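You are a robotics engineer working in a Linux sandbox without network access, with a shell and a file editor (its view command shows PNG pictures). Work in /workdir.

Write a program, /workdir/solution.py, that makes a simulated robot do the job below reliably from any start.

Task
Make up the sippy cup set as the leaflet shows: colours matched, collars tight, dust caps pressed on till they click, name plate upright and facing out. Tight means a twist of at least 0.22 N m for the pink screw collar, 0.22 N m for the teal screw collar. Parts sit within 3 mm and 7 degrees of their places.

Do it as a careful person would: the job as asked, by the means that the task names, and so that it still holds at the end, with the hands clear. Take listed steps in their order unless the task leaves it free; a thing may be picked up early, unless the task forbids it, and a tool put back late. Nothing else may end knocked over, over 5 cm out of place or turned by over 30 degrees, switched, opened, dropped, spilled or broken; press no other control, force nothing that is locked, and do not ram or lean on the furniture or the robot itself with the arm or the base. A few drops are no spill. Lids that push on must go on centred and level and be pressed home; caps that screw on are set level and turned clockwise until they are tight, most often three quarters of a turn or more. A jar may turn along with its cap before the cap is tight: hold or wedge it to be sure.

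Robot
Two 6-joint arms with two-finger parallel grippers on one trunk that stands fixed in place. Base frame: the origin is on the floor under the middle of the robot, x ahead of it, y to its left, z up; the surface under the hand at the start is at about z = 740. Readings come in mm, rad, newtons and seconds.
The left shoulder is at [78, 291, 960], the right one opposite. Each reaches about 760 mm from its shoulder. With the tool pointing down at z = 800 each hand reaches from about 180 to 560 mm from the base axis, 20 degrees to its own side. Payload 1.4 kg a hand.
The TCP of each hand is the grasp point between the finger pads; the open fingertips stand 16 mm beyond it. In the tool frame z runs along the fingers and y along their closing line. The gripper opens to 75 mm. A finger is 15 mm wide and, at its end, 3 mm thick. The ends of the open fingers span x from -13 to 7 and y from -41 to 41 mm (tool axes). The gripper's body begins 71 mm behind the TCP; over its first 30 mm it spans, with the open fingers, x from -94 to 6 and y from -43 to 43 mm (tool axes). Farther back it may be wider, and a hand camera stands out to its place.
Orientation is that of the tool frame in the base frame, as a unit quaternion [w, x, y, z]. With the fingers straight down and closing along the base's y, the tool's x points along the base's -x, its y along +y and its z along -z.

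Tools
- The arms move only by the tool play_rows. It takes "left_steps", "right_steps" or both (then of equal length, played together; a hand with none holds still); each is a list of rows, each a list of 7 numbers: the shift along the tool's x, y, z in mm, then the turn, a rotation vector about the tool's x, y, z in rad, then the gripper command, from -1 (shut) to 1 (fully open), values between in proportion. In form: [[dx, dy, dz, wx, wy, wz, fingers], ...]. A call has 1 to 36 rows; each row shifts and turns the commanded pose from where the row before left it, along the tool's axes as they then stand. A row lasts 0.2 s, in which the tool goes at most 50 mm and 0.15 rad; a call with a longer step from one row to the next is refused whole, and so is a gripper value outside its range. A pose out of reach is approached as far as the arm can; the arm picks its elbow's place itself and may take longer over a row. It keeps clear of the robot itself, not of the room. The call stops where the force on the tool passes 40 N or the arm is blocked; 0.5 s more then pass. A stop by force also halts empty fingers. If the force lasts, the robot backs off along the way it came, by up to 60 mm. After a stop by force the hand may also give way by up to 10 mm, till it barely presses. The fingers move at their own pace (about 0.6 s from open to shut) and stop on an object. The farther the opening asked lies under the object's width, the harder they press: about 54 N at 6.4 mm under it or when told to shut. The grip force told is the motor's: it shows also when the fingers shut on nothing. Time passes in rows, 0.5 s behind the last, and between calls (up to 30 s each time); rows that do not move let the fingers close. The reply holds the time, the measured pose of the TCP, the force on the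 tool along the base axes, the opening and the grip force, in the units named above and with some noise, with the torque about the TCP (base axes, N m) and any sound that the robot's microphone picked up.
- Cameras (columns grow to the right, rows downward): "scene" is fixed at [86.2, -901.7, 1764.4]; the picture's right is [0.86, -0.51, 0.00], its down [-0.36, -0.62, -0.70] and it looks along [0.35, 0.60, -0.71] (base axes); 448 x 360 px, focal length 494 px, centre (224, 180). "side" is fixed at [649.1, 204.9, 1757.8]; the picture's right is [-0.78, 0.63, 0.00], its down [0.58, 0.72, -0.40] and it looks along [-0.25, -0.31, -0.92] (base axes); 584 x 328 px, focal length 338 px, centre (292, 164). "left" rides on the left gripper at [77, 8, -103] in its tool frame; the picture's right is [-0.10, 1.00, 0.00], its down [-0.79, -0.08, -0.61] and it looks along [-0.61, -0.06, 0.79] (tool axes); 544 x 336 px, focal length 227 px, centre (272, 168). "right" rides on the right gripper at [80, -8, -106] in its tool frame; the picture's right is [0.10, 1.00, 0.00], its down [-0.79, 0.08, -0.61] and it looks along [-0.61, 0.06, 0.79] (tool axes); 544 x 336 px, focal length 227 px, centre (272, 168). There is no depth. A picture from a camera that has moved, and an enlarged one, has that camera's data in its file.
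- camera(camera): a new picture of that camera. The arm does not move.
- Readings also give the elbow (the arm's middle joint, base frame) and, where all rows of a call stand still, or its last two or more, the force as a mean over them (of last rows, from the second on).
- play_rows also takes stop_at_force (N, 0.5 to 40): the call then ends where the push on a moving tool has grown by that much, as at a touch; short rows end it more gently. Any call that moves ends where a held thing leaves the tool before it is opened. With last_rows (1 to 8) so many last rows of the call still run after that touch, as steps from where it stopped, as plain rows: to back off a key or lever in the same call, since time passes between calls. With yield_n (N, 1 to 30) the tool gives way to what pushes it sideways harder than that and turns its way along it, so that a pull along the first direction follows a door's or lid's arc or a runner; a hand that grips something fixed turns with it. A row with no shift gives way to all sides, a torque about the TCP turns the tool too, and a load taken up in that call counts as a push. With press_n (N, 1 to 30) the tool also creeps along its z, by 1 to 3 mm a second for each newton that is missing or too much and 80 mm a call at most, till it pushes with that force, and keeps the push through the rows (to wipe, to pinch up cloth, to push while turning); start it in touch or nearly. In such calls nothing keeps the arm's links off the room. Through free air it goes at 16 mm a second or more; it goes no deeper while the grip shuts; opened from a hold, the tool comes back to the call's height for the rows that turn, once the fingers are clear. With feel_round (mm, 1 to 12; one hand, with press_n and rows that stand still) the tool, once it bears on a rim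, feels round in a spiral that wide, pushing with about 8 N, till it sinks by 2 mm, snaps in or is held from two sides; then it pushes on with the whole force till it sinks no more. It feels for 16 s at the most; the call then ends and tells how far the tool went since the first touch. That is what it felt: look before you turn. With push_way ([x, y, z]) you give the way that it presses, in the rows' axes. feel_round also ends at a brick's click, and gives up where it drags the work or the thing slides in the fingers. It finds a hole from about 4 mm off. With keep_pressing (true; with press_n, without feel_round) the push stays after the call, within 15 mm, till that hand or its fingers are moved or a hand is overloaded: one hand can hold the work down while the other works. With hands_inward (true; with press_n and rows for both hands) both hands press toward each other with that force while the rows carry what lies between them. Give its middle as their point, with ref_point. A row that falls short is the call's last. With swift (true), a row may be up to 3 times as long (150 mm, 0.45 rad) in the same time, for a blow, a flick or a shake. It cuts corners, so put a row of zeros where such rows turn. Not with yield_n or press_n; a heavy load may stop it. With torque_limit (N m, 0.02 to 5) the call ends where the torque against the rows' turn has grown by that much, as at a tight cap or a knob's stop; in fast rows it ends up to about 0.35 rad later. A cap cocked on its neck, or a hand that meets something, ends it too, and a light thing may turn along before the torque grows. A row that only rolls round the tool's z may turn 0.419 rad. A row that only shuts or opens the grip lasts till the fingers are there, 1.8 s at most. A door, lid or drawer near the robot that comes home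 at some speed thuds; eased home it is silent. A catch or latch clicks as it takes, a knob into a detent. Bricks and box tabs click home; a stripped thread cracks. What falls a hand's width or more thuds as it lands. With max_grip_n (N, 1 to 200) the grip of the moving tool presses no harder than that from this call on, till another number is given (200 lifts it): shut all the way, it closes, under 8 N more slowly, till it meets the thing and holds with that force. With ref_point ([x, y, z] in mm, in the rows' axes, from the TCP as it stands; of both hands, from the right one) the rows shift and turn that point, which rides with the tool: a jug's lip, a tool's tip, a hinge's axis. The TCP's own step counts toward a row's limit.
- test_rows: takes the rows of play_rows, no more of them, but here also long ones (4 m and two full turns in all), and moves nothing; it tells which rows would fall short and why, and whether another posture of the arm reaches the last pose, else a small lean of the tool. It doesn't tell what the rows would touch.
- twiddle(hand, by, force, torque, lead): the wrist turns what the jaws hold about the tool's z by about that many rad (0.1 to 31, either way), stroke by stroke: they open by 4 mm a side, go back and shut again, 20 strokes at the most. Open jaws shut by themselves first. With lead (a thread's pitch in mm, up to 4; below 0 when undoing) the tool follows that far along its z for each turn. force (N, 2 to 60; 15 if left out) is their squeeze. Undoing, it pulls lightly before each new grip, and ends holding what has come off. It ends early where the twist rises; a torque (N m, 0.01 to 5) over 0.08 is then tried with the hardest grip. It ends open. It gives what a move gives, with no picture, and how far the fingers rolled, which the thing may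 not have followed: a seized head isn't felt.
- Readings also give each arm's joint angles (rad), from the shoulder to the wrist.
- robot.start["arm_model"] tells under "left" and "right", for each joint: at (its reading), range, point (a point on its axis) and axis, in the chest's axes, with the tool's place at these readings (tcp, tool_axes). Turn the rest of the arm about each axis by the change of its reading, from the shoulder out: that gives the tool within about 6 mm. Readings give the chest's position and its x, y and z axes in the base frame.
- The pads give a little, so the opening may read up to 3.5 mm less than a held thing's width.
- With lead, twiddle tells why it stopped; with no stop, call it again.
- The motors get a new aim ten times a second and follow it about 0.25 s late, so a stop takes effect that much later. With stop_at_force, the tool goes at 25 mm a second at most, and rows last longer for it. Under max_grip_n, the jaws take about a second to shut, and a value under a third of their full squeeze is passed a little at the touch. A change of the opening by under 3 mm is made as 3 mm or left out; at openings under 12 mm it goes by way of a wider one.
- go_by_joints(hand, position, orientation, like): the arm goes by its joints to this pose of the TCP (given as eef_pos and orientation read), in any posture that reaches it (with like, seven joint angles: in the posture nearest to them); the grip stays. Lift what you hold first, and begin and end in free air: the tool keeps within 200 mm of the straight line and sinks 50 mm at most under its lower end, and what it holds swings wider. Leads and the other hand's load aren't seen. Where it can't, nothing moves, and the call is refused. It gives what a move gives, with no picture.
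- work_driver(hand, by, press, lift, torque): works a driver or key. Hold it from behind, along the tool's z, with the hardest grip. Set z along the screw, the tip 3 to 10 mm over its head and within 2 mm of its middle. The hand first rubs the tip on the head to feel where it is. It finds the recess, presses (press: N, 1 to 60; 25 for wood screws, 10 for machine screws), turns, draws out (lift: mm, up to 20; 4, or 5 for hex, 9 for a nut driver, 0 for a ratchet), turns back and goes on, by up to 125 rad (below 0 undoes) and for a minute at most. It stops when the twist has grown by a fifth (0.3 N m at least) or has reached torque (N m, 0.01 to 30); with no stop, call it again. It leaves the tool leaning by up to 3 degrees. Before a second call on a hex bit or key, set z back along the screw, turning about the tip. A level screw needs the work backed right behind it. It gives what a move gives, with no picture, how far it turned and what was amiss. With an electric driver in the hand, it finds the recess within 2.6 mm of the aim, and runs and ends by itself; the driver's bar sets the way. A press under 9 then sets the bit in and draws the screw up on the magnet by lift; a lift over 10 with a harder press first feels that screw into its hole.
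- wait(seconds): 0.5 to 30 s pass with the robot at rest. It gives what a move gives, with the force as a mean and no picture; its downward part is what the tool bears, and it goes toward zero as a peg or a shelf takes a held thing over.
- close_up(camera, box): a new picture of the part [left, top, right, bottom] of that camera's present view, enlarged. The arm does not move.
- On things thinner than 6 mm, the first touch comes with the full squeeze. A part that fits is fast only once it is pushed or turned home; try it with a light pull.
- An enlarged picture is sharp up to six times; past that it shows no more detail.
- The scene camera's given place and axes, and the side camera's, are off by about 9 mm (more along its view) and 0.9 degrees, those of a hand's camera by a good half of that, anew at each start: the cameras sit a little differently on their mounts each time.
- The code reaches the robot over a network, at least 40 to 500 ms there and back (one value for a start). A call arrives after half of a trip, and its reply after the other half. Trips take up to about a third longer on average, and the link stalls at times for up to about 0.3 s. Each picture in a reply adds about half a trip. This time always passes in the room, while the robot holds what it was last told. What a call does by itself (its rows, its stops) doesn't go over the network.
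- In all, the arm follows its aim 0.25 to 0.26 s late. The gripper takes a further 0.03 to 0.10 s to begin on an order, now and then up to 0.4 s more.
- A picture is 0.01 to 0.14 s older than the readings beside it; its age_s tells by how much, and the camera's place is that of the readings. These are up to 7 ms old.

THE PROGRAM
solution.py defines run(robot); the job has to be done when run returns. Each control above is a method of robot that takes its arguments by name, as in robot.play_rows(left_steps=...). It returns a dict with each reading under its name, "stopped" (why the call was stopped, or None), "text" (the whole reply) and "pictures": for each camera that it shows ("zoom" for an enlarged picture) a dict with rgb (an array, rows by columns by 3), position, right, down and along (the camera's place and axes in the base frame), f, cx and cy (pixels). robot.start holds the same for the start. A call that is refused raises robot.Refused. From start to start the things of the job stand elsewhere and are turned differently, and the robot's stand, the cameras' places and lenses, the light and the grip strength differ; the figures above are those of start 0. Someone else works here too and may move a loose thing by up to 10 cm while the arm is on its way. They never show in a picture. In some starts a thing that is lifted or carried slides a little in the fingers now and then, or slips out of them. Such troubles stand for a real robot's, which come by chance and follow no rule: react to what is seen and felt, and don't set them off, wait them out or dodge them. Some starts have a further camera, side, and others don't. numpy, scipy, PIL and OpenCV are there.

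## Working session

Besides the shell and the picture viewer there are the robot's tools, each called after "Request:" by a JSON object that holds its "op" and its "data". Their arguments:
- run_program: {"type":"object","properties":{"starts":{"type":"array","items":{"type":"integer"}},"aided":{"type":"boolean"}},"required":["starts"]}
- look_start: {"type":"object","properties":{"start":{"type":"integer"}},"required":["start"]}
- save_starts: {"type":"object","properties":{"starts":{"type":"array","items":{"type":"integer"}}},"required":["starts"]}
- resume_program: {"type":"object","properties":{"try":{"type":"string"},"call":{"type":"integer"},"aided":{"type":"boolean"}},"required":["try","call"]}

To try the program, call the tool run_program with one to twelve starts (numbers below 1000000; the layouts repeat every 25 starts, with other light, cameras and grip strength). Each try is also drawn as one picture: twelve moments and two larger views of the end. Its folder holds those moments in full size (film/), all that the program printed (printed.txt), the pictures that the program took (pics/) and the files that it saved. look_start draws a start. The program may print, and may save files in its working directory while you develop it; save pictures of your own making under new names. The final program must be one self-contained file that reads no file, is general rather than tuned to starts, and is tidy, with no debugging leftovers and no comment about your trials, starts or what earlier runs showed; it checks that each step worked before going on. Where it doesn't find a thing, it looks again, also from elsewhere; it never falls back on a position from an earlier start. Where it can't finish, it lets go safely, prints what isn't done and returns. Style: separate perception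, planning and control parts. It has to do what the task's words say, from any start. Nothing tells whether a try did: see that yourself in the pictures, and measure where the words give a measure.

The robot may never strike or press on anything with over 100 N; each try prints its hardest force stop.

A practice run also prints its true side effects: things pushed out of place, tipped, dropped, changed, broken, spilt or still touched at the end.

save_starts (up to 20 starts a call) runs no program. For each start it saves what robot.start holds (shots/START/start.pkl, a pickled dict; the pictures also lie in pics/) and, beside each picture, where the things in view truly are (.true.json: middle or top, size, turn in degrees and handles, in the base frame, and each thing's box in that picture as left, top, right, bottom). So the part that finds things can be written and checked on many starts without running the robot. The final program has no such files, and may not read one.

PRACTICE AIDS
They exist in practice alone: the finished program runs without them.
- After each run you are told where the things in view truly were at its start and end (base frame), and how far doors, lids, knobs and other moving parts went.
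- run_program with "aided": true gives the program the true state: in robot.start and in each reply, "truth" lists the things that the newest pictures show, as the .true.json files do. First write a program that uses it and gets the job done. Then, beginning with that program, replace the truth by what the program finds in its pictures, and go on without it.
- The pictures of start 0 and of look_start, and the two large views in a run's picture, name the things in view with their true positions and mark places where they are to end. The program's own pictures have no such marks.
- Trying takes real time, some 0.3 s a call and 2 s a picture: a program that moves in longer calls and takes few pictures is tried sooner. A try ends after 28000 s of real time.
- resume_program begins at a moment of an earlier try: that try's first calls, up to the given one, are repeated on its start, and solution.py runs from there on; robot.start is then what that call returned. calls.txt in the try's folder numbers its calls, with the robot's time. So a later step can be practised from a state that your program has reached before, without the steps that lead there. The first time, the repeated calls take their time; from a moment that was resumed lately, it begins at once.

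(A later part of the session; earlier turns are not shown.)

```bash
cd /workdir && cat src/30_models.py src/32_gripper.py src/40_vision.py
```

```text
# ======================================================================
# The things of the job, each in its own frame with z up from its foot.
# ======================================================================

TABLE_Z = 740.0
BOARD_SIZE = (740.0, 220.0, 9.0)
BOARD_Z = TABLE_Z + BOARD_SIZE[2]
GRID = 20.0
HOLDER_AT, HOLDER_SIZE = np.array([270.0, -70.0, 0.0]), np.array([106.0, 22.0, 14.0])
STAND_SIZE = (250.0, 105.0, 26.0)
WELLS = {"pink": (-68.0, 7.0), "teal": (68.0, 7.0)}
WELL_RADIUS, WELL_FLOOR = 29.5, 12.0
SLOT_Y, SLOT_HALF, SLOT_FLOOR = -40.0, (45.5, 1.9), 12.0
PLATE_SIZE = (90.0, 3.0, 46.0)
CUP_SHOULDER, CUP_RIM = 86.0, 110.0
RING_ON_BLOCK = 3.0
# What each part goes on, and how high its foot then sits over the foot of that.
SEATS = {"ring": ("cup", 40.5), "spout": ("cup", 104.3), "collar": ("cup", 105.5), "cap": ("collar", 16.0)}
COLLAR_DOWN, THREAD_PITCH = 100.0, 3.7
CAP_HEIGHT = 34.0
ROUND = ("cup", "spout", "collar", "cap")


def cuboid(size, foot=(0, 0, 0)):
    return Box(foot + np.multiply(size, (-0.5, -0.5, 0)), foot + np.multiply(size, (0.5, 0.5, 1)))


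def stand_marks(spacing):
    top = STAND_SIZE[2]
    x, y = SLOT_HALF
    wells = [circle((wx, wy, top), WELL_RADIUS, spacing) for wx, wy in WELLS.values()]
    sides = [stroke((-x, SLOT_Y + s * y, top), (x, SLOT_Y + s * y, top), spacing) for s in (-1, 1)]
    ends = [stroke((s * x, SLOT_Y - y, top), (s * x, SLOT_Y + y, top), spacing) for s in (-1, 1)]
    return joined(wells + sides + ends)


def grid_lines():
    """The middle of every side of the board's squares."""
    x, y = (int(s / 2 / GRID) * GRID for s in BOARD_SIZE[:2])
    return joined([stroke((-x, v, 0), (x, v, 0), GRID) for v in np.arange(-y, y + 1, GRID)]
                  + [stroke((v, -y, 0), (v, y, 0), GRID) for v in np.arange(-x, x + 1, GRID)])


HANDLE = np.array([(27, 0, 50), (41, 0, 50), (48.5, 0, 46.5), (52.5, 0, 37), (52.5, 0, 23), (44, 0, 2.5)])

SHAPES = {
    "board": Shape(cuboid(BOARD_SIZE, (0, 0, -BOARD_SIZE[2])), cuboid(HOLDER_SIZE, HOLDER_AT), lines=grid_lines()),
    "stand": Shape(cuboid(STAND_SIZE), marks=[stand_marks]),
    "block": Shape(Lathe([(0, 0), (27, 0), (27, 49), (21, 49), (21, 54), (0, 54)])),
    "cup": Shape(Lathe([(0, 0), (27, 0), (29, 3), (29, 84.8), (28, 86), (22.2, 86), (22.2, 110), (19.5, 110),
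                        (19.5, 80), (0, 80)])),
    "ring": Shape(Lathe([(23.6, 46), (29, 46), (29, 54), (23.6, 54)]), Tube(HANDLE, 4), Tube(HANDLE * [-1, 1, 1], 4)),
    "spout": Shape(Lathe([(0, 0), (17.5, 0), (17.5, 5.7), (22.2, 5.7), (22.2, 8.7), (11.5, 8.7), (11.5, 23.4),
                          (5.6, 34.4), (5.1, 35.7), (0, 35.7)])),
    "collar": Shape(Lathe([(23, 0), (28, 0), (28, 15), (27, 16), (20.4, 16), (20.4, 21), (12.6, 21), (12.6, 13),
                           (23, 13)])),
    "cap": Shape(Lathe([(22, 0), (24, 0), (23.9, 23.3), (22.3, 27.6), (19.5, 30.4), (10, 33.4), (0, 34), (0, 32),
                        (19, 28), (22, 23)])),
    "plate": Shape(cuboid(PLATE_SIZE)),
}
# ======================================================================
# The gripper, in the tool frame. A finger's y counts from its inner face.
# ======================================================================

OPENING = 75.0
FINGER_FRONT = 8.0
PAD_MIDDLE, CAMERA_AT = np.array([0.0, 0.0, 9.0]), np.array([78.0, 0.0, -104.0])
FINGER_BACK_EDGE = np.array([(6.7, 1.5, 14.8), (7.15, 6.4, -13.9), (7.6, 23.0, -54.8)])
FINGER_FAR_EDGE = np.array([(-6.4, -0.15, 14.5), (-23.85, 0.15, -5.8), (-55.9, 2.6, -41.5)])
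# Cross sections from the tip back: z, x of the far edge, and the thickness at the near and at the far edge.
FINGER_SECTIONS = np.array([(16, -7, 3, 3), (-6, -24, 6, 4), (-14, -32, 7, 4), (-41, -57, 18, 7),
                            (-52, -94, 24, 10), (-71, -94, 27, 10)], float)


def both_fingers(points, gap):
    side = np.asarray(points, float) + [0, gap / 2, 0]
    return np.stack([side, side * [1, -1, 1]])


def finger_section(z, far, near_thickness, far_thickness):
    return np.array([(7, 0, z), (7, near_thickness, z), (far, far_thickness, z), (far, 0, z)])


class Fingers:
    """The outline that the open fingers show to their camera."""

    lines, middle, radius = None, np.zeros(3), 40.0

    def distance(self, P):
        return np.linalg.norm(P, axis=-1) - self.radius

    def edges(self, eye, spacing):
        tip = both_fingers([(6.1, 0.3, 13.9), (6.1, 2.1, 13.9)], OPENING)
        chains = [*both_fingers(FINGER_BACK_EDGE, OPENING), *both_fingers(FINGER_FAR_EDGE, OPENING), *tip]
        return joined([stroke(a, b, spacing / 2, 0.3) for chain in chains for a, b in zip(chain, chain[1:])])


SHAPES["fingers"] = Fingers()


def gripper_pieces(gap):
    """Corners of convex pieces that together cover the gripper."""
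    sections = [finger_section(*s) for s in FINGER_SECTIONS]
    pieces = [piece for a, b in zip(sections, sections[1:]) for piece in both_fingers(np.vstack([a, b]), gap)]
    return pieces + [np.array(list(itertools.product((-94, 7), (-50, 50), (-58, -75))), float)]


@functools.cache
def gripper_skin(gap):
    """Points on the fingers, the body, the wrist and the camera, for collision checks."""
    finger = []
    for z in (16, 12, 8, 3, -3, -10, -18, -27, -36, -45, -55, -68):
        corners = finger_section(*[np.interp(-z, -FINGER_SECTIONS[:, 0], column) for column in FINGER_SECTIONS.T])
        for a, b in ((corners[0], corners[3]), (corners[1], corners[2])):
            finger += list(np.linspace(a, b, int(length(b - a) / (6 if z > 0 else 14)) + 2))
    body = Box((-94, -43, -165), (6, 43, -68)).skin(22)
    camera = Box((62, -24, -124), (98, 24, -90)).skin(18)
    rod = stroke((10, 0, -115), (62, 0, -115), 14)[0]
    return np.vstack([*both_fingers(finger, gap), body, camera, rod])
# ======================================================================
# Perception: pictures, and fitting a shape's edges to them.
# ======================================================================

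def ramp(value, low, high):
    return np.clip((value - low) / (high - low), 0, 1)


def white_balance(rgb):
    """Gains that make the commonest pale colour of a picture, which is the table's, a neutral grey."""
    logs = np.log(np.asarray(rgb, float)[::3, ::3, :3].reshape(-1, 3) + 4)
    logs = logs[logs.mean(1) > np.median(logs.mean(1))]
    casts, cast = logs - logs.mean(1, keepdims=True), np.zeros(3)
    for width in (0.15, 0.1, 0.06, 0.04, 0.03):
        weight = np.exp(-np.sum((casts - cast) ** 2, axis=1) / width ** 2) + 1e-9
        cast = weight @ casts / weight.sum()
    return np.exp(-cast)


def likeness(rgb, colour):
    logs = np.log(rgb + 6)
    red, blue, light = logs[..., 0] - logs[..., 1], logs[..., 2] - logs[..., 1], logs.mean(-1)
    if colour in ("black", "white"):
        plain = ramp(np.hypot(red, blue), 0.2, 0.12)
        dark = ramp(np.percentile(light, 85) - light, 0.45, 0.7)
        if colour == "black":
            return plain * dark
        table = plain * (1 - dark)
        around = cv2.blur(table * light, (61, 61)) / (cv2.blur(table, (61, 61)) + 1e-6)
        return table * ramp(light - around - 2 * blue, 0.06, 0.2)
    bluish = blue / (np.abs(red) + 0.03)
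    rosy = ramp(bluish, -0.45, -0.1) * ramp(bluish, 0.8, 0.65)
    minty = ramp(np.abs(bluish), 0.75, 0.5)
    return ramp(light, 2.9, 3.3) * {
        "pink": ramp(red, 0.42, 0.55) * rosy,
        "pale pink": ramp(red, 0.09, 0.16) * ramp(red, 0.55, 0.42) * rosy,
        "teal": ramp(-red, 0.42, 0.55) * minty,
        "pale teal": ramp(-red, 0.09, 0.16) * ramp(-red, 0.55, 0.42) * minty,
        "purple": ramp(red, 0.12, 0.22) * ramp(bluish, 0.05, 0.3) * ramp(rgb[..., 0], 160, 125),
        "wood": ramp(red, 0.06, 0.12) * ramp(-blue, 0.16, 0.26),
    }[colour]


class View:
    """A picture with the pose of its camera (columns: right, down, along)."""

    def __init__(self, picture, pose=None, balance=1.0):
        self.rgb = (np.asarray(picture["rgb"])[..., :3] * balance).astype(np.float32)
        self.f = float(picture["f"])
        self.centre = np.array([picture["cx"], picture["cy"]]) - 0.5
        self.size = np.array(self.rgb.shape[1::-1])
        if pose is None:
            axes = np.c_[picture["right"], picture["down"], picture["along"]]
            pose = frame(picture["position"], Rotation.from_matrix(axes).as_matrix())
        self.pose = pose
        self.blocked, self.mount = np.zeros(self.rgb.shape[:2], bool), None
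        self.smooth = cv2.GaussianBlur(self.rgb, (0, 0), 0.7)
        self.maps = {}

    @property
    def eye(self):
        return self.pose[:3, 3]

    def project(self, P):
        C = (np.asarray(P, float) - self.eye) @ self.pose[:3, :3]
        depth = np.maximum(C[..., 2:], 1.0)
        return self.centre + self.f * C[..., :2] / depth, depth[..., 0]

    def ray(self, uv):
        xy = (np.asarray(uv, float) - self.centre) / self.f
        return np.concatenate([xy, np.ones_like(xy[..., :1])], -1) @ self.pose[:3, :3].T

    def on_level(self, uv, z):
        ray = self.ray(uv)
        return self.eye + ray * ((z - self.eye[2]) / np.minimum(ray[..., 2:], -1e-3))

    def contains(self, uv, margin=2):
        return np.all((uv >= margin) & (uv <= self.size - 1 - margin), axis=-1)

    def shows(self, P):
        """Which points are in the picture and not behind the fingers."""
        uv, depth = self.project(P)
        px = np.clip(np.round(uv), 0, self.size - 1).astype(int)
        behind = self.blocked[px[..., 1], px[..., 0]]
        if self.mount is not None:
            behind &= apply(self.mount @ inv(self.pose), P)[..., 0] < FINGER_FRONT
        return self.contains(uv) & (depth > 20) & ~behind

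    def sees(self, P, things):
        """Which points are shown and not behind any of these things."""
        seen = self.shows(P)
        for thing in things:
            if seen.any():
                seen[seen] = ~thing.hides(P[seen], self.eye)
        return seen

    def block_gripper(self, mount, gap):
        """Marks the pixels that the gripper covers; mount is the camera's pose in the tool frame."""
        covered = np.zeros(self.rgb.shape[:2], np.uint8)
        for piece in gripper_pieces(gap):
            corners = self.project(apply(self.pose @ inv(mount), piece))[0]
            cv2.fillConvexPoly(covered, cv2.convexHull(np.round(corners).astype(np.int32)), 1)
        self.blocked, self.mount = cv2.dilate(covered, np.ones((5, 5), np.uint8)) > 0, mount

    def grain(self, blur):
        """The direction of nearby edges at each pixel, as the cosine and sine of twice their normal's angle."""
        if blur not in self.maps:
            gx, gy = (cv2.Sobel(self.smooth, -1, *axis) / 8 for axis in ((1, 0), (0, 1)))
            xx, xy, yy = (np.mean(v, axis=-1) for v in (gx * gx, gx * gy, gy * gy))
            field = np.dstack([xx - yy, 2 * xy]) / (xx + yy + 3.0 ** 2)[..., None]
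            self.maps[blur] = cv2.GaussianBlur(field, (0, 0), blur) * np.float32(np.hypot(1, blur / 1.2))
        return self.maps[blur]

    def tint(self, colour):
        """How much each pixel looks like a colour, from 0 to 1."""
        if colour not in self.maps:
            self.maps[colour] = likeness(self.smooth, colour).astype(np.float32)
        return self.maps[colour]

    def sample(self, image, uv):
        flat = uv.reshape(len(uv), -1, 2).astype(np.float32)
        values = cv2.remap(image, flat[..., 0], flat[..., 1], cv2.INTER_LINEAR, borderMode=cv2.BORDER_REPLICATE)
        return values.reshape(uv.shape[:-1] + image.shape[2:])

    def across(self, P, T):
        """Pixels of edge points, their normals there, and the pixels moved along these per mm of each point."""
        uv, depth = self.project(P)
        tangent = unit(self.project(P + 0.2 * T)[0] - uv)
        normal = np.c_[-tangent[:, 1], tangent[:, 0]]
        inward = -np.einsum("ij,ij->i", normal, uv - self.centre)
        slope = np.c_[self.f * normal, inward] / depth[:, None] @ self.pose[:3, :3].T
        return uv, normal, slope

    def profiles(self, uv, normal, reach, width):
        """Colours along each normal from -reach to reach, averaged along the edge."""
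        tangent = np.c_[normal[:, 1], -normal[:, 0]]
        out = np.arange(-reach, reach + 1)[None, :, None, None] * normal[:, None, None]
        side = np.arange(-width, width + 1)[None, None, :, None] * tangent[:, None, None]
        return self.sample(self.smooth, uv[:, None, None] + out + side).mean(2)


class Sighting:
    """Edge points of a shape in one view, each with the likeliest places of a picture edge beside it."""

    PEAKS = 4

    def __init__(self, view, P, T, reach, lines=False):
        self.view, self.lines = view, lines
        self.uv, self.normal, _ = view.across(P, T)
        if lines:
            grey = view.profiles(self.uv, self.normal, reach + 3, 3).mean(-1)
            response = grey[:, 2:-2] - (grey[:, :-4] + grey[:, 4:]) / 2
            response *= 3 * (np.abs(grey[:, :-4] - grey[:, 4:]) < 8)
        else:
            colours = view.profiles(self.uv, self.normal, reach + 2, 1)
            step = colours[:, 2:] - colours[:, :-2]
            grey = step.mean(-1, keepdims=True)
            response = np.sqrt(grey[..., 0] ** 2 + 4 * np.mean((step - grey) ** 2, axis=-1))
        left, middle, right = response[:, :-2], response[:, 1:-1], response[:, 2:]
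        peak = np.where((middle > left) & (middle >= right), middle, 0)
        offset = np.arange(-reach, reach + 1) + (right - left) / (2 * np.maximum(2 * middle - left - right, 1e-6))
        offset = np.clip(offset, -reach - 1, reach + 1)
        peak *= view.contains(self.uv[:, None] + offset[..., None] * self.normal[:, None], 1)
        best = np.argsort(-peak, axis=1)[:, :self.PEAKS]
        self.offsets = np.take_along_axis(offset, best, 1)
        peak = np.maximum(np.take_along_axis(peak, best, 1), 0)
        self.strengths = peak ** 2 / (peak ** 2 + 8.0 ** 2) * np.sqrt(peak / (peak[:, :1] + 1e-6))

    def match(self, P, T, tolerance):
        """For the points as they now lie: miss in pixels, its weight, and its slope."""
        uv, _, slope = self.view.across(P, T)
        miss = self.offsets - np.einsum("ij,ij->i", uv - self.uv, self.normal)[:, None]
        merit = self.strengths / (1 + (miss / tolerance) ** 2) ** 2
        rows, best = np.arange(len(P)), merit.argmax(1)
        return miss[rows, best], merit[rows, best], slope


class Thing:
    """A thing of some kind at a pose.

    The doubt is the covariance of a step about its pivot, or None where the pose counts as exact.
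    """

    def __init__(self, name, kind, pose=None, doubt=None, colour=None):
        self.name, self.kind, self.shape, self.colour = name, kind, SHAPES[kind], colour
        self.pose, self.doubt, self.pivot = pose, doubt, self.shape.middle

    def at(self, pose, doubt=None):
        other = copy.copy(self)
        other.pose, other.doubt = pose, doubt
        return other

    def after(self, step):
        """The pose after a step about the pivot."""
        return nudged(self.hub, step) @ frame(-self.pivot)

    @property
    def hub(self):
        return self.pose @ frame(self.pivot)

    @property
    def middle(self):
        return apply(self.pose, self.shape.middle)

    @property
    def skin(self):
        return apply(self.pose, self.shape.skin)

    def distance(self, P):
        return self.shape.distance(apply(inv(self.pose), P))

    def hides(self, P, eye):
        back = inv(self.pose)
        return self.shape.hides(apply(back, P), apply(back, eye))

    def pixel_size(self, view):
        """How many mm a pixel of the view covers on this thing."""
        return (self.distance(view.eye[None])[0] + min(self.shape.radius / 2, 40)) / view.f

    def outline(self, view, others=(), pixels=7, lines=False):
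        """Points and tangents of the edges (or lines) that the view shows of this thing."""
        spacing = GRID if lines else pixels * self.pixel_size(view)
        P, T = self.shape.lines if lines else self.shape.edges(apply(inv(self.pose), view.eye), spacing)
        P, T = apply(self.pose, P), T @ self.pose[:3, :3].T
        apart = np.linalg.norm(view.project(P + spacing * T)[0] - view.project(P)[0], axis=1)
        share = np.minimum(apart / (0.6 * pixels), 1)
        if lines:
            share *= np.abs(np.sum(view.across(P, T)[2] * np.cross(T, UP), axis=1)) * GRID > pixels
        seen = np.diff(np.floor(np.cumsum(share) + 0.5), prepend=0) > 0
        seen[seen] = view.sees(P[seen], [other for other in others if other.name != self.name])
        return P[seen], T[seen]


class Group:
    """The shape of things that move as one, in the frame of the first. Rings, which sit loosely, give no edges."""

    lines = None

    def __init__(self, things):
        first = things[0]
        self.members = [thing.at(inv(first.pose) @ thing.pose) for thing in things]
        self.sparse, self.middle, self.radius = first.shape.sparse, first.shape.middle, first.shape.radius

    def distance(self, P):
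        return np.min([member.distance(P) for member in self.members], axis=0)

    def hides(self, P, eye):
        return np.any([member.hides(P, eye) for member in self.members], axis=0)

    def edges(self, eye, spacing):
        strokes = []
        for member in self.members:
            if member.kind != "ring":
                P, T = member.shape.edges(apply(inv(member.pose), eye), spacing)
                strokes.append((apply(member.pose, P), T @ member.pose[:3, :3].T))
        P, T = joined(strokes)
        seen = ~self.hides(P, eye)
        return P[seen], T[seen]


def grouped(things):
    """The first of these things, with the shape of them all."""
    whole = copy.copy(things[0])
    if len(things) > 1:
        whole.shape = Group(things)
    return whole


def spread(shift, turn):
    """A pose covariance from standard deviations of the shift (mm) and the turn (degrees)."""
    return np.diag(np.r_[np.ones(3) * shift, np.ones(3) * turn * DEG] ** 2)


class Fit:
    """Moves things, and the camera if it is in doubt, until their edges lie on those of the pictures.

    With a camera_doubt, all the views were taken from one place. The priors name where a thing's hub
    or the camera is expected, if not where it starts.
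    """

    def __init__(self, views, things, others=(), camera_doubt=None, priors=()):
        self.views, self.things, self.others = views, things, list(others)
        self.loose = [t for t in things if t.doubt is not None]
        self.moves_camera, priors = camera_doubt is not None, dict(priors)
        self.priors = [(priors.get(t.name, t.hub), np.linalg.inv(t.doubt)) for t in self.loose]
        if self.moves_camera:
            self.priors.append((priors.get("camera", views[0].pose), np.linalg.inv(camera_doubt)))

    def poses(self):
        return [t.hub for t in self.loose] + [self.views[0].pose] * self.moves_camera

    def run(self, reach, finest=0.0):
        """Looks for edges up to reach mm away, then ever nearer, down to a pixel or two."""
        pixel = min(t.pixel_size(v) for t in self.things for v in self.views)
        while True:
            sightings = self.sight(reach)
            for _ in range(4):
                self.step(sightings, reach / 3)
            if reach < max(2.5 * pixel, finest):
                return self
            reach /= 2.2

    def sight(self, reach):
        sightings = []
        for view, thing in itertools.product(self.views, self.things):
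            pixel, back = thing.pixel_size(view), inv(thing.pose)
            ruled = thing.shape.lines is not None and reach < GRID / 3
            for lines in (False, True)[:1 + ruled]:
                P, T = thing.outline(view, self.others, lines=lines)
                if len(P):
                    sighting = Sighting(view, P, T, int(np.clip(reach / pixel, 3, 40)), lines)
                    sightings.append((thing, sighting, apply(back, P), T @ back[:3, :3].T, pixel))
        return sightings

    def step(self, sightings, tolerance):
        size = 6 * len(self.priors)
        normal, pull = np.zeros((size, size)), np.zeros(size)
        self.support, self.tally = 0.0, {t.name: np.zeros(2) for t in self.things}
        for thing, sighting, P, T, pixel in sightings:
            P, T = apply(thing.pose, P), T @ thing.pose[:3, :3].T
            width = max(tolerance / pixel, 0.9)
            miss, merit, slope = sighting.match(P, T, width)
            self.support += merit.sum()
            if not sighting.lines:
                self.tally[thing.name] += merit.sum(), len(merit)
            J = np.zeros((len(P), size))
            if thing.doubt is not None:
                k = 6 * self.loose.index(thing)
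                J[:, k:k + 6] = np.c_[slope, np.cross(P - thing.hub[:3, 3], slope)]
            if self.moves_camera:
                J[:, -6:] = -np.c_[slope, np.cross(P - sighting.view.eye, slope)]
            weight = merit / width
            normal += J.T @ (J * weight[:, None])
            pull += J.T @ (weight * miss)
        self.strain = 0.0
        for i, (pose, (prior, firmness)) in enumerate(zip(self.poses(), self.priors)):
            k, back = slice(6 * i, 6 * i + 6), difference(prior, pose)
            normal[k, k] += firmness
            pull[k] += firmness @ back
            self.strain += back @ firmness @ back
        self.covariance = np.linalg.inv(normal)
        steps = (self.covariance @ pull).reshape(-1, 6)
        for thing, step in zip(self.loose, steps):
            thing.pose = thing.after(step)
        if self.moves_camera:
            pose = nudged(self.views[0].pose, steps[-1])
            for view in self.views:
                view.pose = pose

    def quality(self, thing):
        """The share of the thing's edge points that found their edge."""
        found, sought = self.tally[thing.name]
        return found / (sought + 8)

    def doubt(self, thing=None):
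        """What doubt is left about a thing, or else about the camera."""
        k = 6 * (len(self.loose) if thing is None else self.loose.index(thing))
        return self.covariance[k:k + 6, k:k + 6]


def edge_scores(view, P, T, moved, blur):
    """For each set of moved points (n, points, 3), how many of them lie on edges that run their way."""
    normal = view.across(P, T)[1]
    twice = np.c_[normal[:, 0] ** 2 - normal[:, 1] ** 2, 2 * normal[:, 0] * normal[:, 1]]
    uv = view.project(moved)[0]
    return (np.minimum(np.sum(view.sample(view.grain(blur), uv) * twice, -1), 1) * view.contains(uv)).sum(1)


def stepped(P, steps, pivot):
    """Points after each of many steps about a pivot."""
    return (P - pivot) @ Rotation.from_rotvec(-steps[:, 3:]).as_matrix() + pivot + steps[:, None, :3]


def draws(doubt, count):
    """Steps spread as the doubt says, the first of them none at all."""
    steps = np.random.default_rng(0).multivariate_normal(np.zeros(6), doubt, count, check_valid="ignore")
    steps[0] = 0
    return steps
```

```bash
cd /workdir && cat src/44_calibration.py src/46_finding.py src/47_tracking.py
```

```text
# ======================================================================
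# Perception: where a hand truly is, given what its motors read.
# ======================================================================

class Calibration:
    """Learns the gap between an arm's readings and the truth from located pictures.

    The gap is a sum of geometric faults (joint offsets, link lengths, the seats of the arm and of
    the camera) and of a rest that is alike only in like postures.
    """

    MEMORY = 70
    REST = spread(1.3, 0.25)
    NOISE = spread(0.3, 0.07)

    def __init__(self, linkage, told_mount):
        self.linkage, self.told_mount, self.mount = linkage, told_mount, told_mount
        self.sights, self.solver = [], None

    def faults(self, reading):
        """The posture, the camera as read, and the camera's step for one standard deviation of each fault."""
        q = self.linkage.inverse(reading[None])
        camera = reading @ self.told_mount
        links = [T[0] for T in self.linkage.links(q)]

        def shift(way, size):
            return np.r_[way, 0, 0, 0] * size

        def turn(axis, point, degrees):
            return np.r_[np.cross(axis, camera[:3, 3] - point), axis] * degrees * DEG

        faults = [shift(way, size) for way, size in zip(np.eye(3), (15, 15, 4))]
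        faults += [turn(way, self.linkage.base, 1.5) for way in np.eye(3)]
        faults += [f for way in camera[:3, :3].T for f in (shift(way, 6), turn(way, camera[:3, 3], 0.7))]
        for T, axis, point, angle in zip(links, self.linkage.axes, self.linkage.points, q[0] - self.linkage.rest):
            hinge = turn(T[:3, :3] @ axis, apply(T, point), 1)
            faults += [2 * hinge, 0.8 * angle * hinge]
            faults += [f for way in T[:3, :3].T for f in (shift(way, 1.5), turn(way, apply(T, point), 0.3))]
        return q[0], camera, np.array(faults).T

    def kinship(self, q, faults, other_q, other_faults):
        apart = np.sum((q - other_q) ** 2)
        return faults @ other_faults.T + self.REST * (0.7 * np.exp(-apart / 0.3) + 0.3 * np.exp(-apart / 0.02))

    def learn(self, reading, camera, doubt):
        q, told, faults = self.faults(reading)
        self.sights.append((q, faults, difference(camera, told), 4 * doubt + self.NOISE))
        if len(self.sights) > self.MEMORY:
            del self.sights[self.MEMORY // 4]
        K = np.block([[self.kinship(*a[:2], *b[:2]) + a[3] * (a is b) for b in self.sights] for a in self.sights])
        self.solver = linalg.cho_factor(K)
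        self.weights = linalg.cho_solve(self.solver, np.concatenate([s[2] for s in self.sights]))

    def camera(self, reading):
        """The camera's true pose at a reading, and its doubt."""
        q, told, faults = self.faults(reading)
        doubt = self.kinship(q, faults, q, faults) + self.NOISE
        if not self.sights:
            return told, doubt
        kin = np.hstack([self.kinship(q, faults, *s[:2]) for s in self.sights])
        return nudged(told, kin @ self.weights), doubt - kin @ linalg.cho_solve(self.solver, kin.T)

    def tool(self, reading):
        return self.camera(reading)[0] @ inv(self.mount)

    def reading(self, tool):
        """What the motors read when the tool is truly at this pose."""
        reading = tool
        for _ in range(4):
            reading = tool @ inv(self.tool(reading)) @ reading
        return reading

    def fit_mount(self, views):
        """Finds the camera's true seat on the hand from the open fingers in its pictures."""
        views = [copy.copy(v) for v in views]
        fingers = Thing("fingers", "fingers", np.eye(4))
        for view in views:
            view.pose, view.mount, view.blocked = self.told_mount, None, np.zeros_like(view.blocked)
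        P, T = fingers.outline(views[0])
        shifts = np.array(list(itertools.product(np.arange(-18, 19, 1.5), repeat=3)))
        uv = views[0].project(P - shifts[:, None])[0]
        light = cv2.GaussianBlur(np.percentile([np.log(v.rgb.mean(-1) + 15) for v in views], 75, axis=0), (0, 0), 1.2)
        slope = views[0].sample(np.dstack([cv2.Sobel(light, -1, 1, 0), cv2.Sobel(light, -1, 0, 1)]) / 8, uv)
        normal = views[0].across(P, T)[1]
        scores = np.sum(np.abs(np.sum(slope * normal, -1)) / (np.linalg.norm(slope, axis=-1) + 0.08), axis=1)
        for view in views:
            view.pose = shifted(self.told_mount, shifts[np.argmax(scores - np.sum(shifts ** 2, 1) / 100)])
        Fit(views, [fingers], (), spread(6, 0.5) / len(views), {"camera": self.told_mount}).run(2.5)
        self.mount = views[0].pose


def locate_camera(view, board, others, doubt):
    """Fits a view's camera to the board, from several guesses if it is in much doubt. Gives the doubt left."""
    prior = view.pose
    offset = lever(view.on_level(view.centre * [1, 0.5], BOARD_Z) - view.eye)
    blur = np.sqrt(np.trace((offset @ doubt @ offset.T)[:3, :3]))
    guesses = [prior]
    P, T = board.outline(view, others, 12)
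    if blur > 5 and len(P):
        steps = draws(doubt, 2500)
        scores = edge_scores(view, P, T, stepped(P, -steps, view.eye), 3.0)
        guesses += [nudged(prior, steps[i]) for i in np.argsort(-scores)[:8]]
    fits = []
    for guess in guesses:
        view.pose = guess
        fit = Fit([view], [board], others, doubt, {"camera": prior}).run(np.clip(1.5 * blur, 4, 14))
        fits.append((fit.support - fit.strain, view.pose, fit.doubt()))
    _, view.pose, doubt = max(fits, key=lambda entry: entry[0])
    return doubt


def guess_board(views):
    """The board's rough pose: where the table looks black from most views."""
    xs, ys = np.arange(150, 760, 5.0), np.arange(-800, 800, 5.0)
    P = np.stack(np.meshgrid(xs, ys, [BOARD_Z], indexing="ij"), -1)[:, :, 0]
    black, seen = np.zeros(P.shape[:2]), np.full(P.shape[:2], 0.5)
    for view in views:
        uv, shown = view.project(P)[0], view.shows(P)
        coloured = sum(view.tint(c) for c in ("wood", "pink", "teal", "pale pink", "pale teal"))
        black += shown * view.sample(2 * view.tint("black") - 1 + np.minimum(coloured, 1), uv)
        seen += shown
    best = None
    for yaw in np.radians(np.arange(-135, -44, 1.5)):
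        outline = np.zeros((161, 161), np.float32)
        corners = np.array([(-1, -1, 0), (1, -1, 0), (1, 1, 0), (-1, 1, 0)]) * BOARD_SIZE / 2 @ rot(UP * yaw).T
        cv2.fillConvexPoly(outline, np.round((corners[:, 1::-1] / 5 + 80) * 16).astype(np.int32), 1, shift=4)
        votes = cv2.filter2D((black / seen).astype(np.float32), -1, outline, borderType=cv2.BORDER_CONSTANT)
        if best is None or votes.max() > best[0]:
            best = votes.max(), P[np.unravel_index(votes.argmax(), votes.shape)], yaw
    return level_frame(*best[1], best[2])
# ======================================================================
# Perception: finding a thing in located pictures, however it lies.
# ======================================================================

# How each kind can come to rest: its tilt about its own x in degrees, and how many headings to try.
RESTS = {
    "stand": [(0, 72)],
    "block": [(0, 1)],
    "cup": [(0, 1), (70, 16), (90, 16), (180, 1)],
    "ring": [(0, 24), (35, 18), (62, 24), (180, 24)],
    "spout": [(0, 1), (22, 6), (50, 8), (120, 12)],
    "collar": [(0, 1), (18, 6), (90, 8), (162, 6), (180, 1)],
    "cap": [(0, 1), (20, 6), (90, 8), (160, 6), (180, 1)],
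    "plate": [(0, 24), (90, 24), (-90, 24)],
}
CELL = 6.0
CELLS = np.stack(np.meshgrid(np.arange(180, 800, CELL), np.arange(-720, 720, CELL), [0], indexing="ij"), -1)[:, :, 0]
BELIEVABLE = 0.24


def clearance(P, things, table=True, enough=50.0):
    """How far each point is from these things and the table, up to enough."""
    gaps = np.minimum(P[..., 2] - TABLE_Z, enough) if table else np.full(P.shape[:-1], float(enough))
    for thing in things:
        offset = P - thing.middle
        near = np.einsum("...i,...i", offset, offset) < (thing.shape.radius + enough) ** 2
        if near.any():
            gaps[near] = np.minimum(gaps[near], thing.distance(P[near]))
    return gaps


def colour_map(views, colour, z):
    """For each cell of the table, the share of views that show this colour at height z."""
    P = CELLS + [0, 0, z]
    votes, seen = np.zeros(P.shape[:2]), np.full(P.shape[:2], 0.6)
    for view in views:
        uv, depth = view.project(P)
        weight = view.shows(P) * (depth < 520)
        votes += weight * view.sample(view.tint(colour), uv)
        seen += weight
    return votes / seen


class Clutter:
    """The big pale things at the back of the table (the leaflet, baskets), as a wall that slopes away."""

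    RIM_HEIGHT, OVERHANG = 70.0, 22.0

    def __init__(self, views):
        pale = (colour_map(views, "white", BOARD_Z) > 0.35) & (CELLS[..., 0] > 350)
        labels = ndimage.label(ndimage.binary_opening(pale, np.ones((3, 3))))[0]
        zone = np.zeros(pale.shape, np.uint8)
        for label in range(1, labels.max() + 1):
            cells = np.argwhere(labels == label)[:, ::-1].astype(np.int32)
            if np.ptp(cells, axis=0).max() * CELL > 100:
                cv2.fillConvexPoly(zone, cv2.convexHull(cells), 1)
        zone = np.maximum.accumulate(zone, axis=0)
        zone[-1] = 1
        self.outside = (ndimage.distance_transform_edt(1 - zone) - ndimage.distance_transform_edt(zone)) * CELL

    def beside(self, P):
        cell = np.clip(np.round((P[..., :2] - CELLS[0, 0, :2]) / CELL), 0, np.array(CELLS.shape[:2]) - 1).astype(int)
        return self.outside[cell[..., 0], cell[..., 1]]

    def distance(self, P):
        return self.beside(P) - self.OVERHANG + np.maximum(P[..., 2] - TABLE_Z - self.RIM_HEIGHT, 0) * 0.6


def hunches(thing, views, others, clutter, most=5):
    """Places where a patch of the thing's colour and size shows from most sides, the likeliest first."""
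    size = min(thing.shape.radius, 60) / CELL
    patches = []
    for z in TABLE_Z + np.array([10, 20] if thing.kind == "spout" else [12, 30, 55]):
        share = colour_map(views, thing.colour, z) ** 2 * (clearance(CELLS + [0, 0, z], others) > 2)
        around = cv2.GaussianBlur(share, (0, 0), size * 1.3)
        patches.append(cv2.GaussianBlur(share * (clutter.outside > 2 * CELL), (0, 0), size / 2) - around)
    patch = np.max(patches, axis=0)
    peaks = (patch == ndimage.maximum_filter(patch, 7)) & (patch > max(0.001, 0.05 * patch.max()))
    return CELLS[peaks][np.argsort(-patch[peaks])[:most]] + [0, 0, TABLE_Z + 30]


def best_views(views, place, others, most=4):
    """The views that show most of the room about a place, and from near."""
    P = place + np.array(list(itertools.product((-20, 0, 20), (-20, 0, 20), (-8, 12))))
    worth = np.array([v.sees(P, others).mean() ** 2 * v.f ** 0.5 / length(v.eye - place) for v in views])
    return [views[i] for i in np.argsort(-worth)[:most] if worth[i] > 0.15 * worth.max()]


def paint(thing, view):
    """Sample points of a thing, and the colour that they should have in this view."""
    P = thing.shape.sparse
    P = apply(thing.pose, P[P[:, 2] < CUP_SHOULDER - 8])
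    from_behind = thing.kind == "plate" and apply(inv(thing.pose), view.eye)[1] > 0
    return P, "wood" if from_behind else thing.colour


def colour_share(thing, views, others):
    right, seen = 0.0, 10.0
    for view in views:
        P, colour = paint(thing, view)
        P = P[view.sees(P, [other for other in others if other.name != thing.name])]
        if len(P):
            right, seen = right + view.sample(view.tint(colour), view.project(P)[0]).sum(), seen + len(P)
    return right / seen


def best_step(thing, steps, views, others=(), blur=2.0):
    """Of many small steps, the one that best lays a thing on the edges and on its colour: the score and the pose."""
    edges, colours, edge_count, colour_count = np.zeros(len(steps)), np.zeros(len(steps)), 3, 10
    pivot = thing.hub[:3, 3]
    for view in views:
        zoom = view.f / 230
        P, T = thing.outline(view, others, (7 + thing.shape.radius / 12) * zoom ** 0.7)
        if len(P):
            edges += edge_scores(view, P, T, stepped(P, steps, pivot), blur * zoom ** 0.7)
            edge_count += len(P)
        P, colour = paint(thing, view)
        P = P[:60][view.sees(P[:60], others)]
        if len(P):
            colours += view.sample(view.tint(colour), view.project(stepped(P, steps, pivot))[0]).sum(1)
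            colour_count += len(P)
    scores = edges / edge_count + 0.7 * colours / colour_count
    return scores.max(), thing.after(steps[scores.argmax()])


def settled(thing, doubt, views, others=(), reach=3.0):
    """Fits a thing that may be as far from its pose as the doubt says. Gives the fit's quality and the thing."""
    for share in (0.5, 0.25):
        thing = thing.at(best_step(thing, draws(doubt * share ** 2, 500), views, others, 1.5)[1], doubt)
    return Fit(views, [thing], others).run(reach).quality(thing), thing


def rough_pose(thing, tilt, count, place, levels, views):
    """The best pose near a place, on one of these levels, for one way that the thing can rest; and its score."""
    grid = np.arange(-24, 25, 4.0) * (3.5 if thing.kind == "stand" else 1.5 if thing.shape.radius > 50 else 1)
    steps = np.array(list(itertools.product(grid, grid, np.subtract(levels, TABLE_Z), [0], [0], [0])))
    trials = []
    for yaw in np.arange(count if thing.kind != "ring" or tilt % 180 else count // 2) * 2 * np.pi / count:
        R = rot(UP * yaw) @ rot([tilt * DEG, 0, 0])
        foot = np.r_[(place - R @ thing.shape.middle)[:2], TABLE_Z - (thing.shape.skin @ R[2]).min()]
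        trials.append(best_step(thing.at(frame(foot, R)), steps, views))
    return max(trials, key=lambda r: r[0])


def stood(thing, others):
    """The thing with its doubt, and set exactly level where it plainly stands on a level."""
    if lean(thing.pose) < 7 * DEG and thing.kind != "ring":
        for level in (TABLE_Z, BOARD_Z):
            pose = turned(thing.pose, rotvec(rot_between(thing.pose[:3, 2], UP)), thing.middle)
            if abs(pose[2, 3] - level) < 3:
                pose[2, 3] = level
                gap = clearance(thing.at(pose).skin, [o for o in others if o.kind == "board"]).min()
                if abs(gap) < 0.5 or thing.kind == "plate":
                    return thing.at(pose, spread((2.5, 2.5, 0.1), (0.05, 0.05, 2)))
    return thing.at(thing.pose, spread(2, 3))


def judge(thing, views, others, reach, turn):
    """Fits a thing from a rough pose. Gives it back with how believable the result is."""
    others = [other for other in others if other.name != thing.name]
    thing = stood(settled(thing, spread(reach, turn), views, others, reach * 0.6)[1], others)
    quality = Fit(views, [thing], others).run(2).quality(thing)
    if any(other.kind == thing.kind and length(other.middle - thing.middle) < 20 for other in others):
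        return 0.0, thing
    hover = max(clearance(thing.skin, others).min(), TABLE_Z - thing.skin[:, 2].min())
    plain = 0.3 if thing.kind in ("spout", "plate") else 0.6
    usual = 1.0 if lean(thing.pose) < 35 * DEG else 0.8
    return usual * quality * min(1, colour_share(thing, views, others) / plain) * ramp(hover, 14, 3), thing


def candidates(thing, views, others, places):
    """Believable poses of a thing near these places, with their scores, the best first."""
    others = [other for other in others if other.name != thing.name]
    rough = []
    for place in places:
        near, levels = best_views(views, place, others), [TABLE_Z, BOARD_Z]
        levels += [t.pose[2, 3] + STAND_SIZE[2] for t in others if t.kind == "stand" and t.distance(place[None]) < 20]
        for tilt, count in RESTS[thing.kind] if near else ():
            score, pose = rough_pose(thing, tilt, count, place, levels, near)
            rough.append((score * (1.2 if tilt < 30 else 1), pose, near))
    rough = sorted(rough, key=lambda r: -r[0])[:8]
    reach, turn = {"stand": (12, 3), "block": (6, 3)}.get(thing.kind, (6, 12))
    return sorted((judge(thing.at(pose), near, others, reach, turn) for _, pose, near in rough), key=lambda r: -r[0])
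# ======================================================================
# Perception: following a thing whose pose is roughly known.
# ======================================================================

def compass(count):
    return circle((0, 0, 0), 1.0, 2 * np.pi / (count + 0.5))[0]


# Steps that a thing may have made unseen: pushed aside, caught askew on its seat, spun round, swung in the fingers.
PUSHED = [np.r_[way * mm, 0, 0, 0] for way in compass(8) for mm in (9, 18)]
PUSHED += [np.r_[0, 0, 0, UP * degrees * DEG] for degrees in (-8, 8)]
ASKEW = [np.r_[0, 0, mm, way * degrees * DEG] for way in compass(8) for mm, degrees in ((4, 12), (9, 25), (18, 12))]
ASKEW += [np.r_[0, 0, mm, 0, 0, 0] for mm in (0, 8, 16, 24)] + PUSHED[:-2:4]
SPUN = [np.r_[0, 0, 0, UP * degrees * DEG] for degrees in range(-90, 90, 10)]
SWUNG = [np.r_[0, 0, mm, 0, degrees * DEG, 0] for mm in (0, 7) for degrees in (0, -12, 12, -25, 25, -40, 40)]
SWUNG += [np.r_[0, 0, 0, degrees * DEG, 0, 0] for degrees in (-12, 12)]
# A fit of this quality leaves no room for a clearly better one.
PLAIN_FIT = 0.55


def searched(thing, steps, doubt, views, others):
    """Fits a thing that may have made any of these steps. Gives the best fit's quality and the thing."""
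    starts = [thing.at(thing.after(step)) for step in steps]
    rough = sorted((best_step(start, draws(doubt, 400), views, others, 2.5) for start in starts), key=lambda r: -r[0])
    return max((settled(thing.at(pose), doubt, views, others) for _, pose in rough[:4]), key=lambda r: r[0])


def clearly_better(quality, than):
    return quality > max(1.15 * than + 0.02, BELIEVABLE)


def track_held(held, view, mount, others):
    """The quality of a held thing's fit and its pose in the tool frame."""
    tool = view.pose @ inv(mount)
    others = [other.at(inv(tool) @ other.pose) for other in others]
    view, trial = copy.copy(view), held.at(held.pose, held.doubt)
    view.pose, trial.pivot = mount, apply(inv(held.pose), PAD_MIDDLE)
    quality = Fit([view], [trial], others).run(2.5).quality(trial)
    # The plate is seen edge on, so that many far poses fit it about as well as the true one.
    if held.kind != "plate" or quality < 0.35:
        far_quality, far = searched(trial, SWUNG, spread((4, 1, 4), (3, 6, 3)), [view], others)
        if clearly_better(far_quality, quality):
            return far_quality, far.pose
    return quality, trial.pose


def track(thing, steps, views, ground, others, camera_doubt):
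    """Fits a thing near its known pose or after one of these steps, and the camera to it and the things of the ground.

    Gives the fit's quality and what doubt is left about the camera.
    """
    offset = lever(thing.middle - views[0].eye)
    doubt = thing.doubt + offset @ camera_doubt @ offset.T
    trial, expected = thing.at(thing.pose, doubt), thing.hub
    trial.pose = best_step(trial, draws(doubt, 600), views[:1], others, 1.5)[1]
    quality = Fit(views[:1], [trial], others).run(2.5).quality(trial)
    if steps and quality < PLAIN_FIT:
        free = np.any(steps, axis=0)
        far_quality, far = searched(thing, steps, doubt + free * spread(2.5, 5), views[:1], others)
        if clearly_better(far_quality, quality):
            quality, trial, expected = far_quality, far, nudged(expected, free * difference(far.hub, expected))
    if quality < 0.7 * BELIEVABLE:
        return quality, camera_doubt
    trial.doubt = thing.doubt
    fit = Fit(views, [trial, *ground], [trial, *others], 4 * camera_doubt, priors={trial.name: expected}).run(1.5)
    thing.pose = trial.pose
    return quality, fit.doubt()


def sits(thing, pose):
    """Whether a thing is at a pose, as nearly as a look can tell."""
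    return length((thing.pose - pose)[:3, 3]) < 3.5 and angle_between(thing.pose[:3, 2], pose[:3, 2]) < 9 * DEG
```

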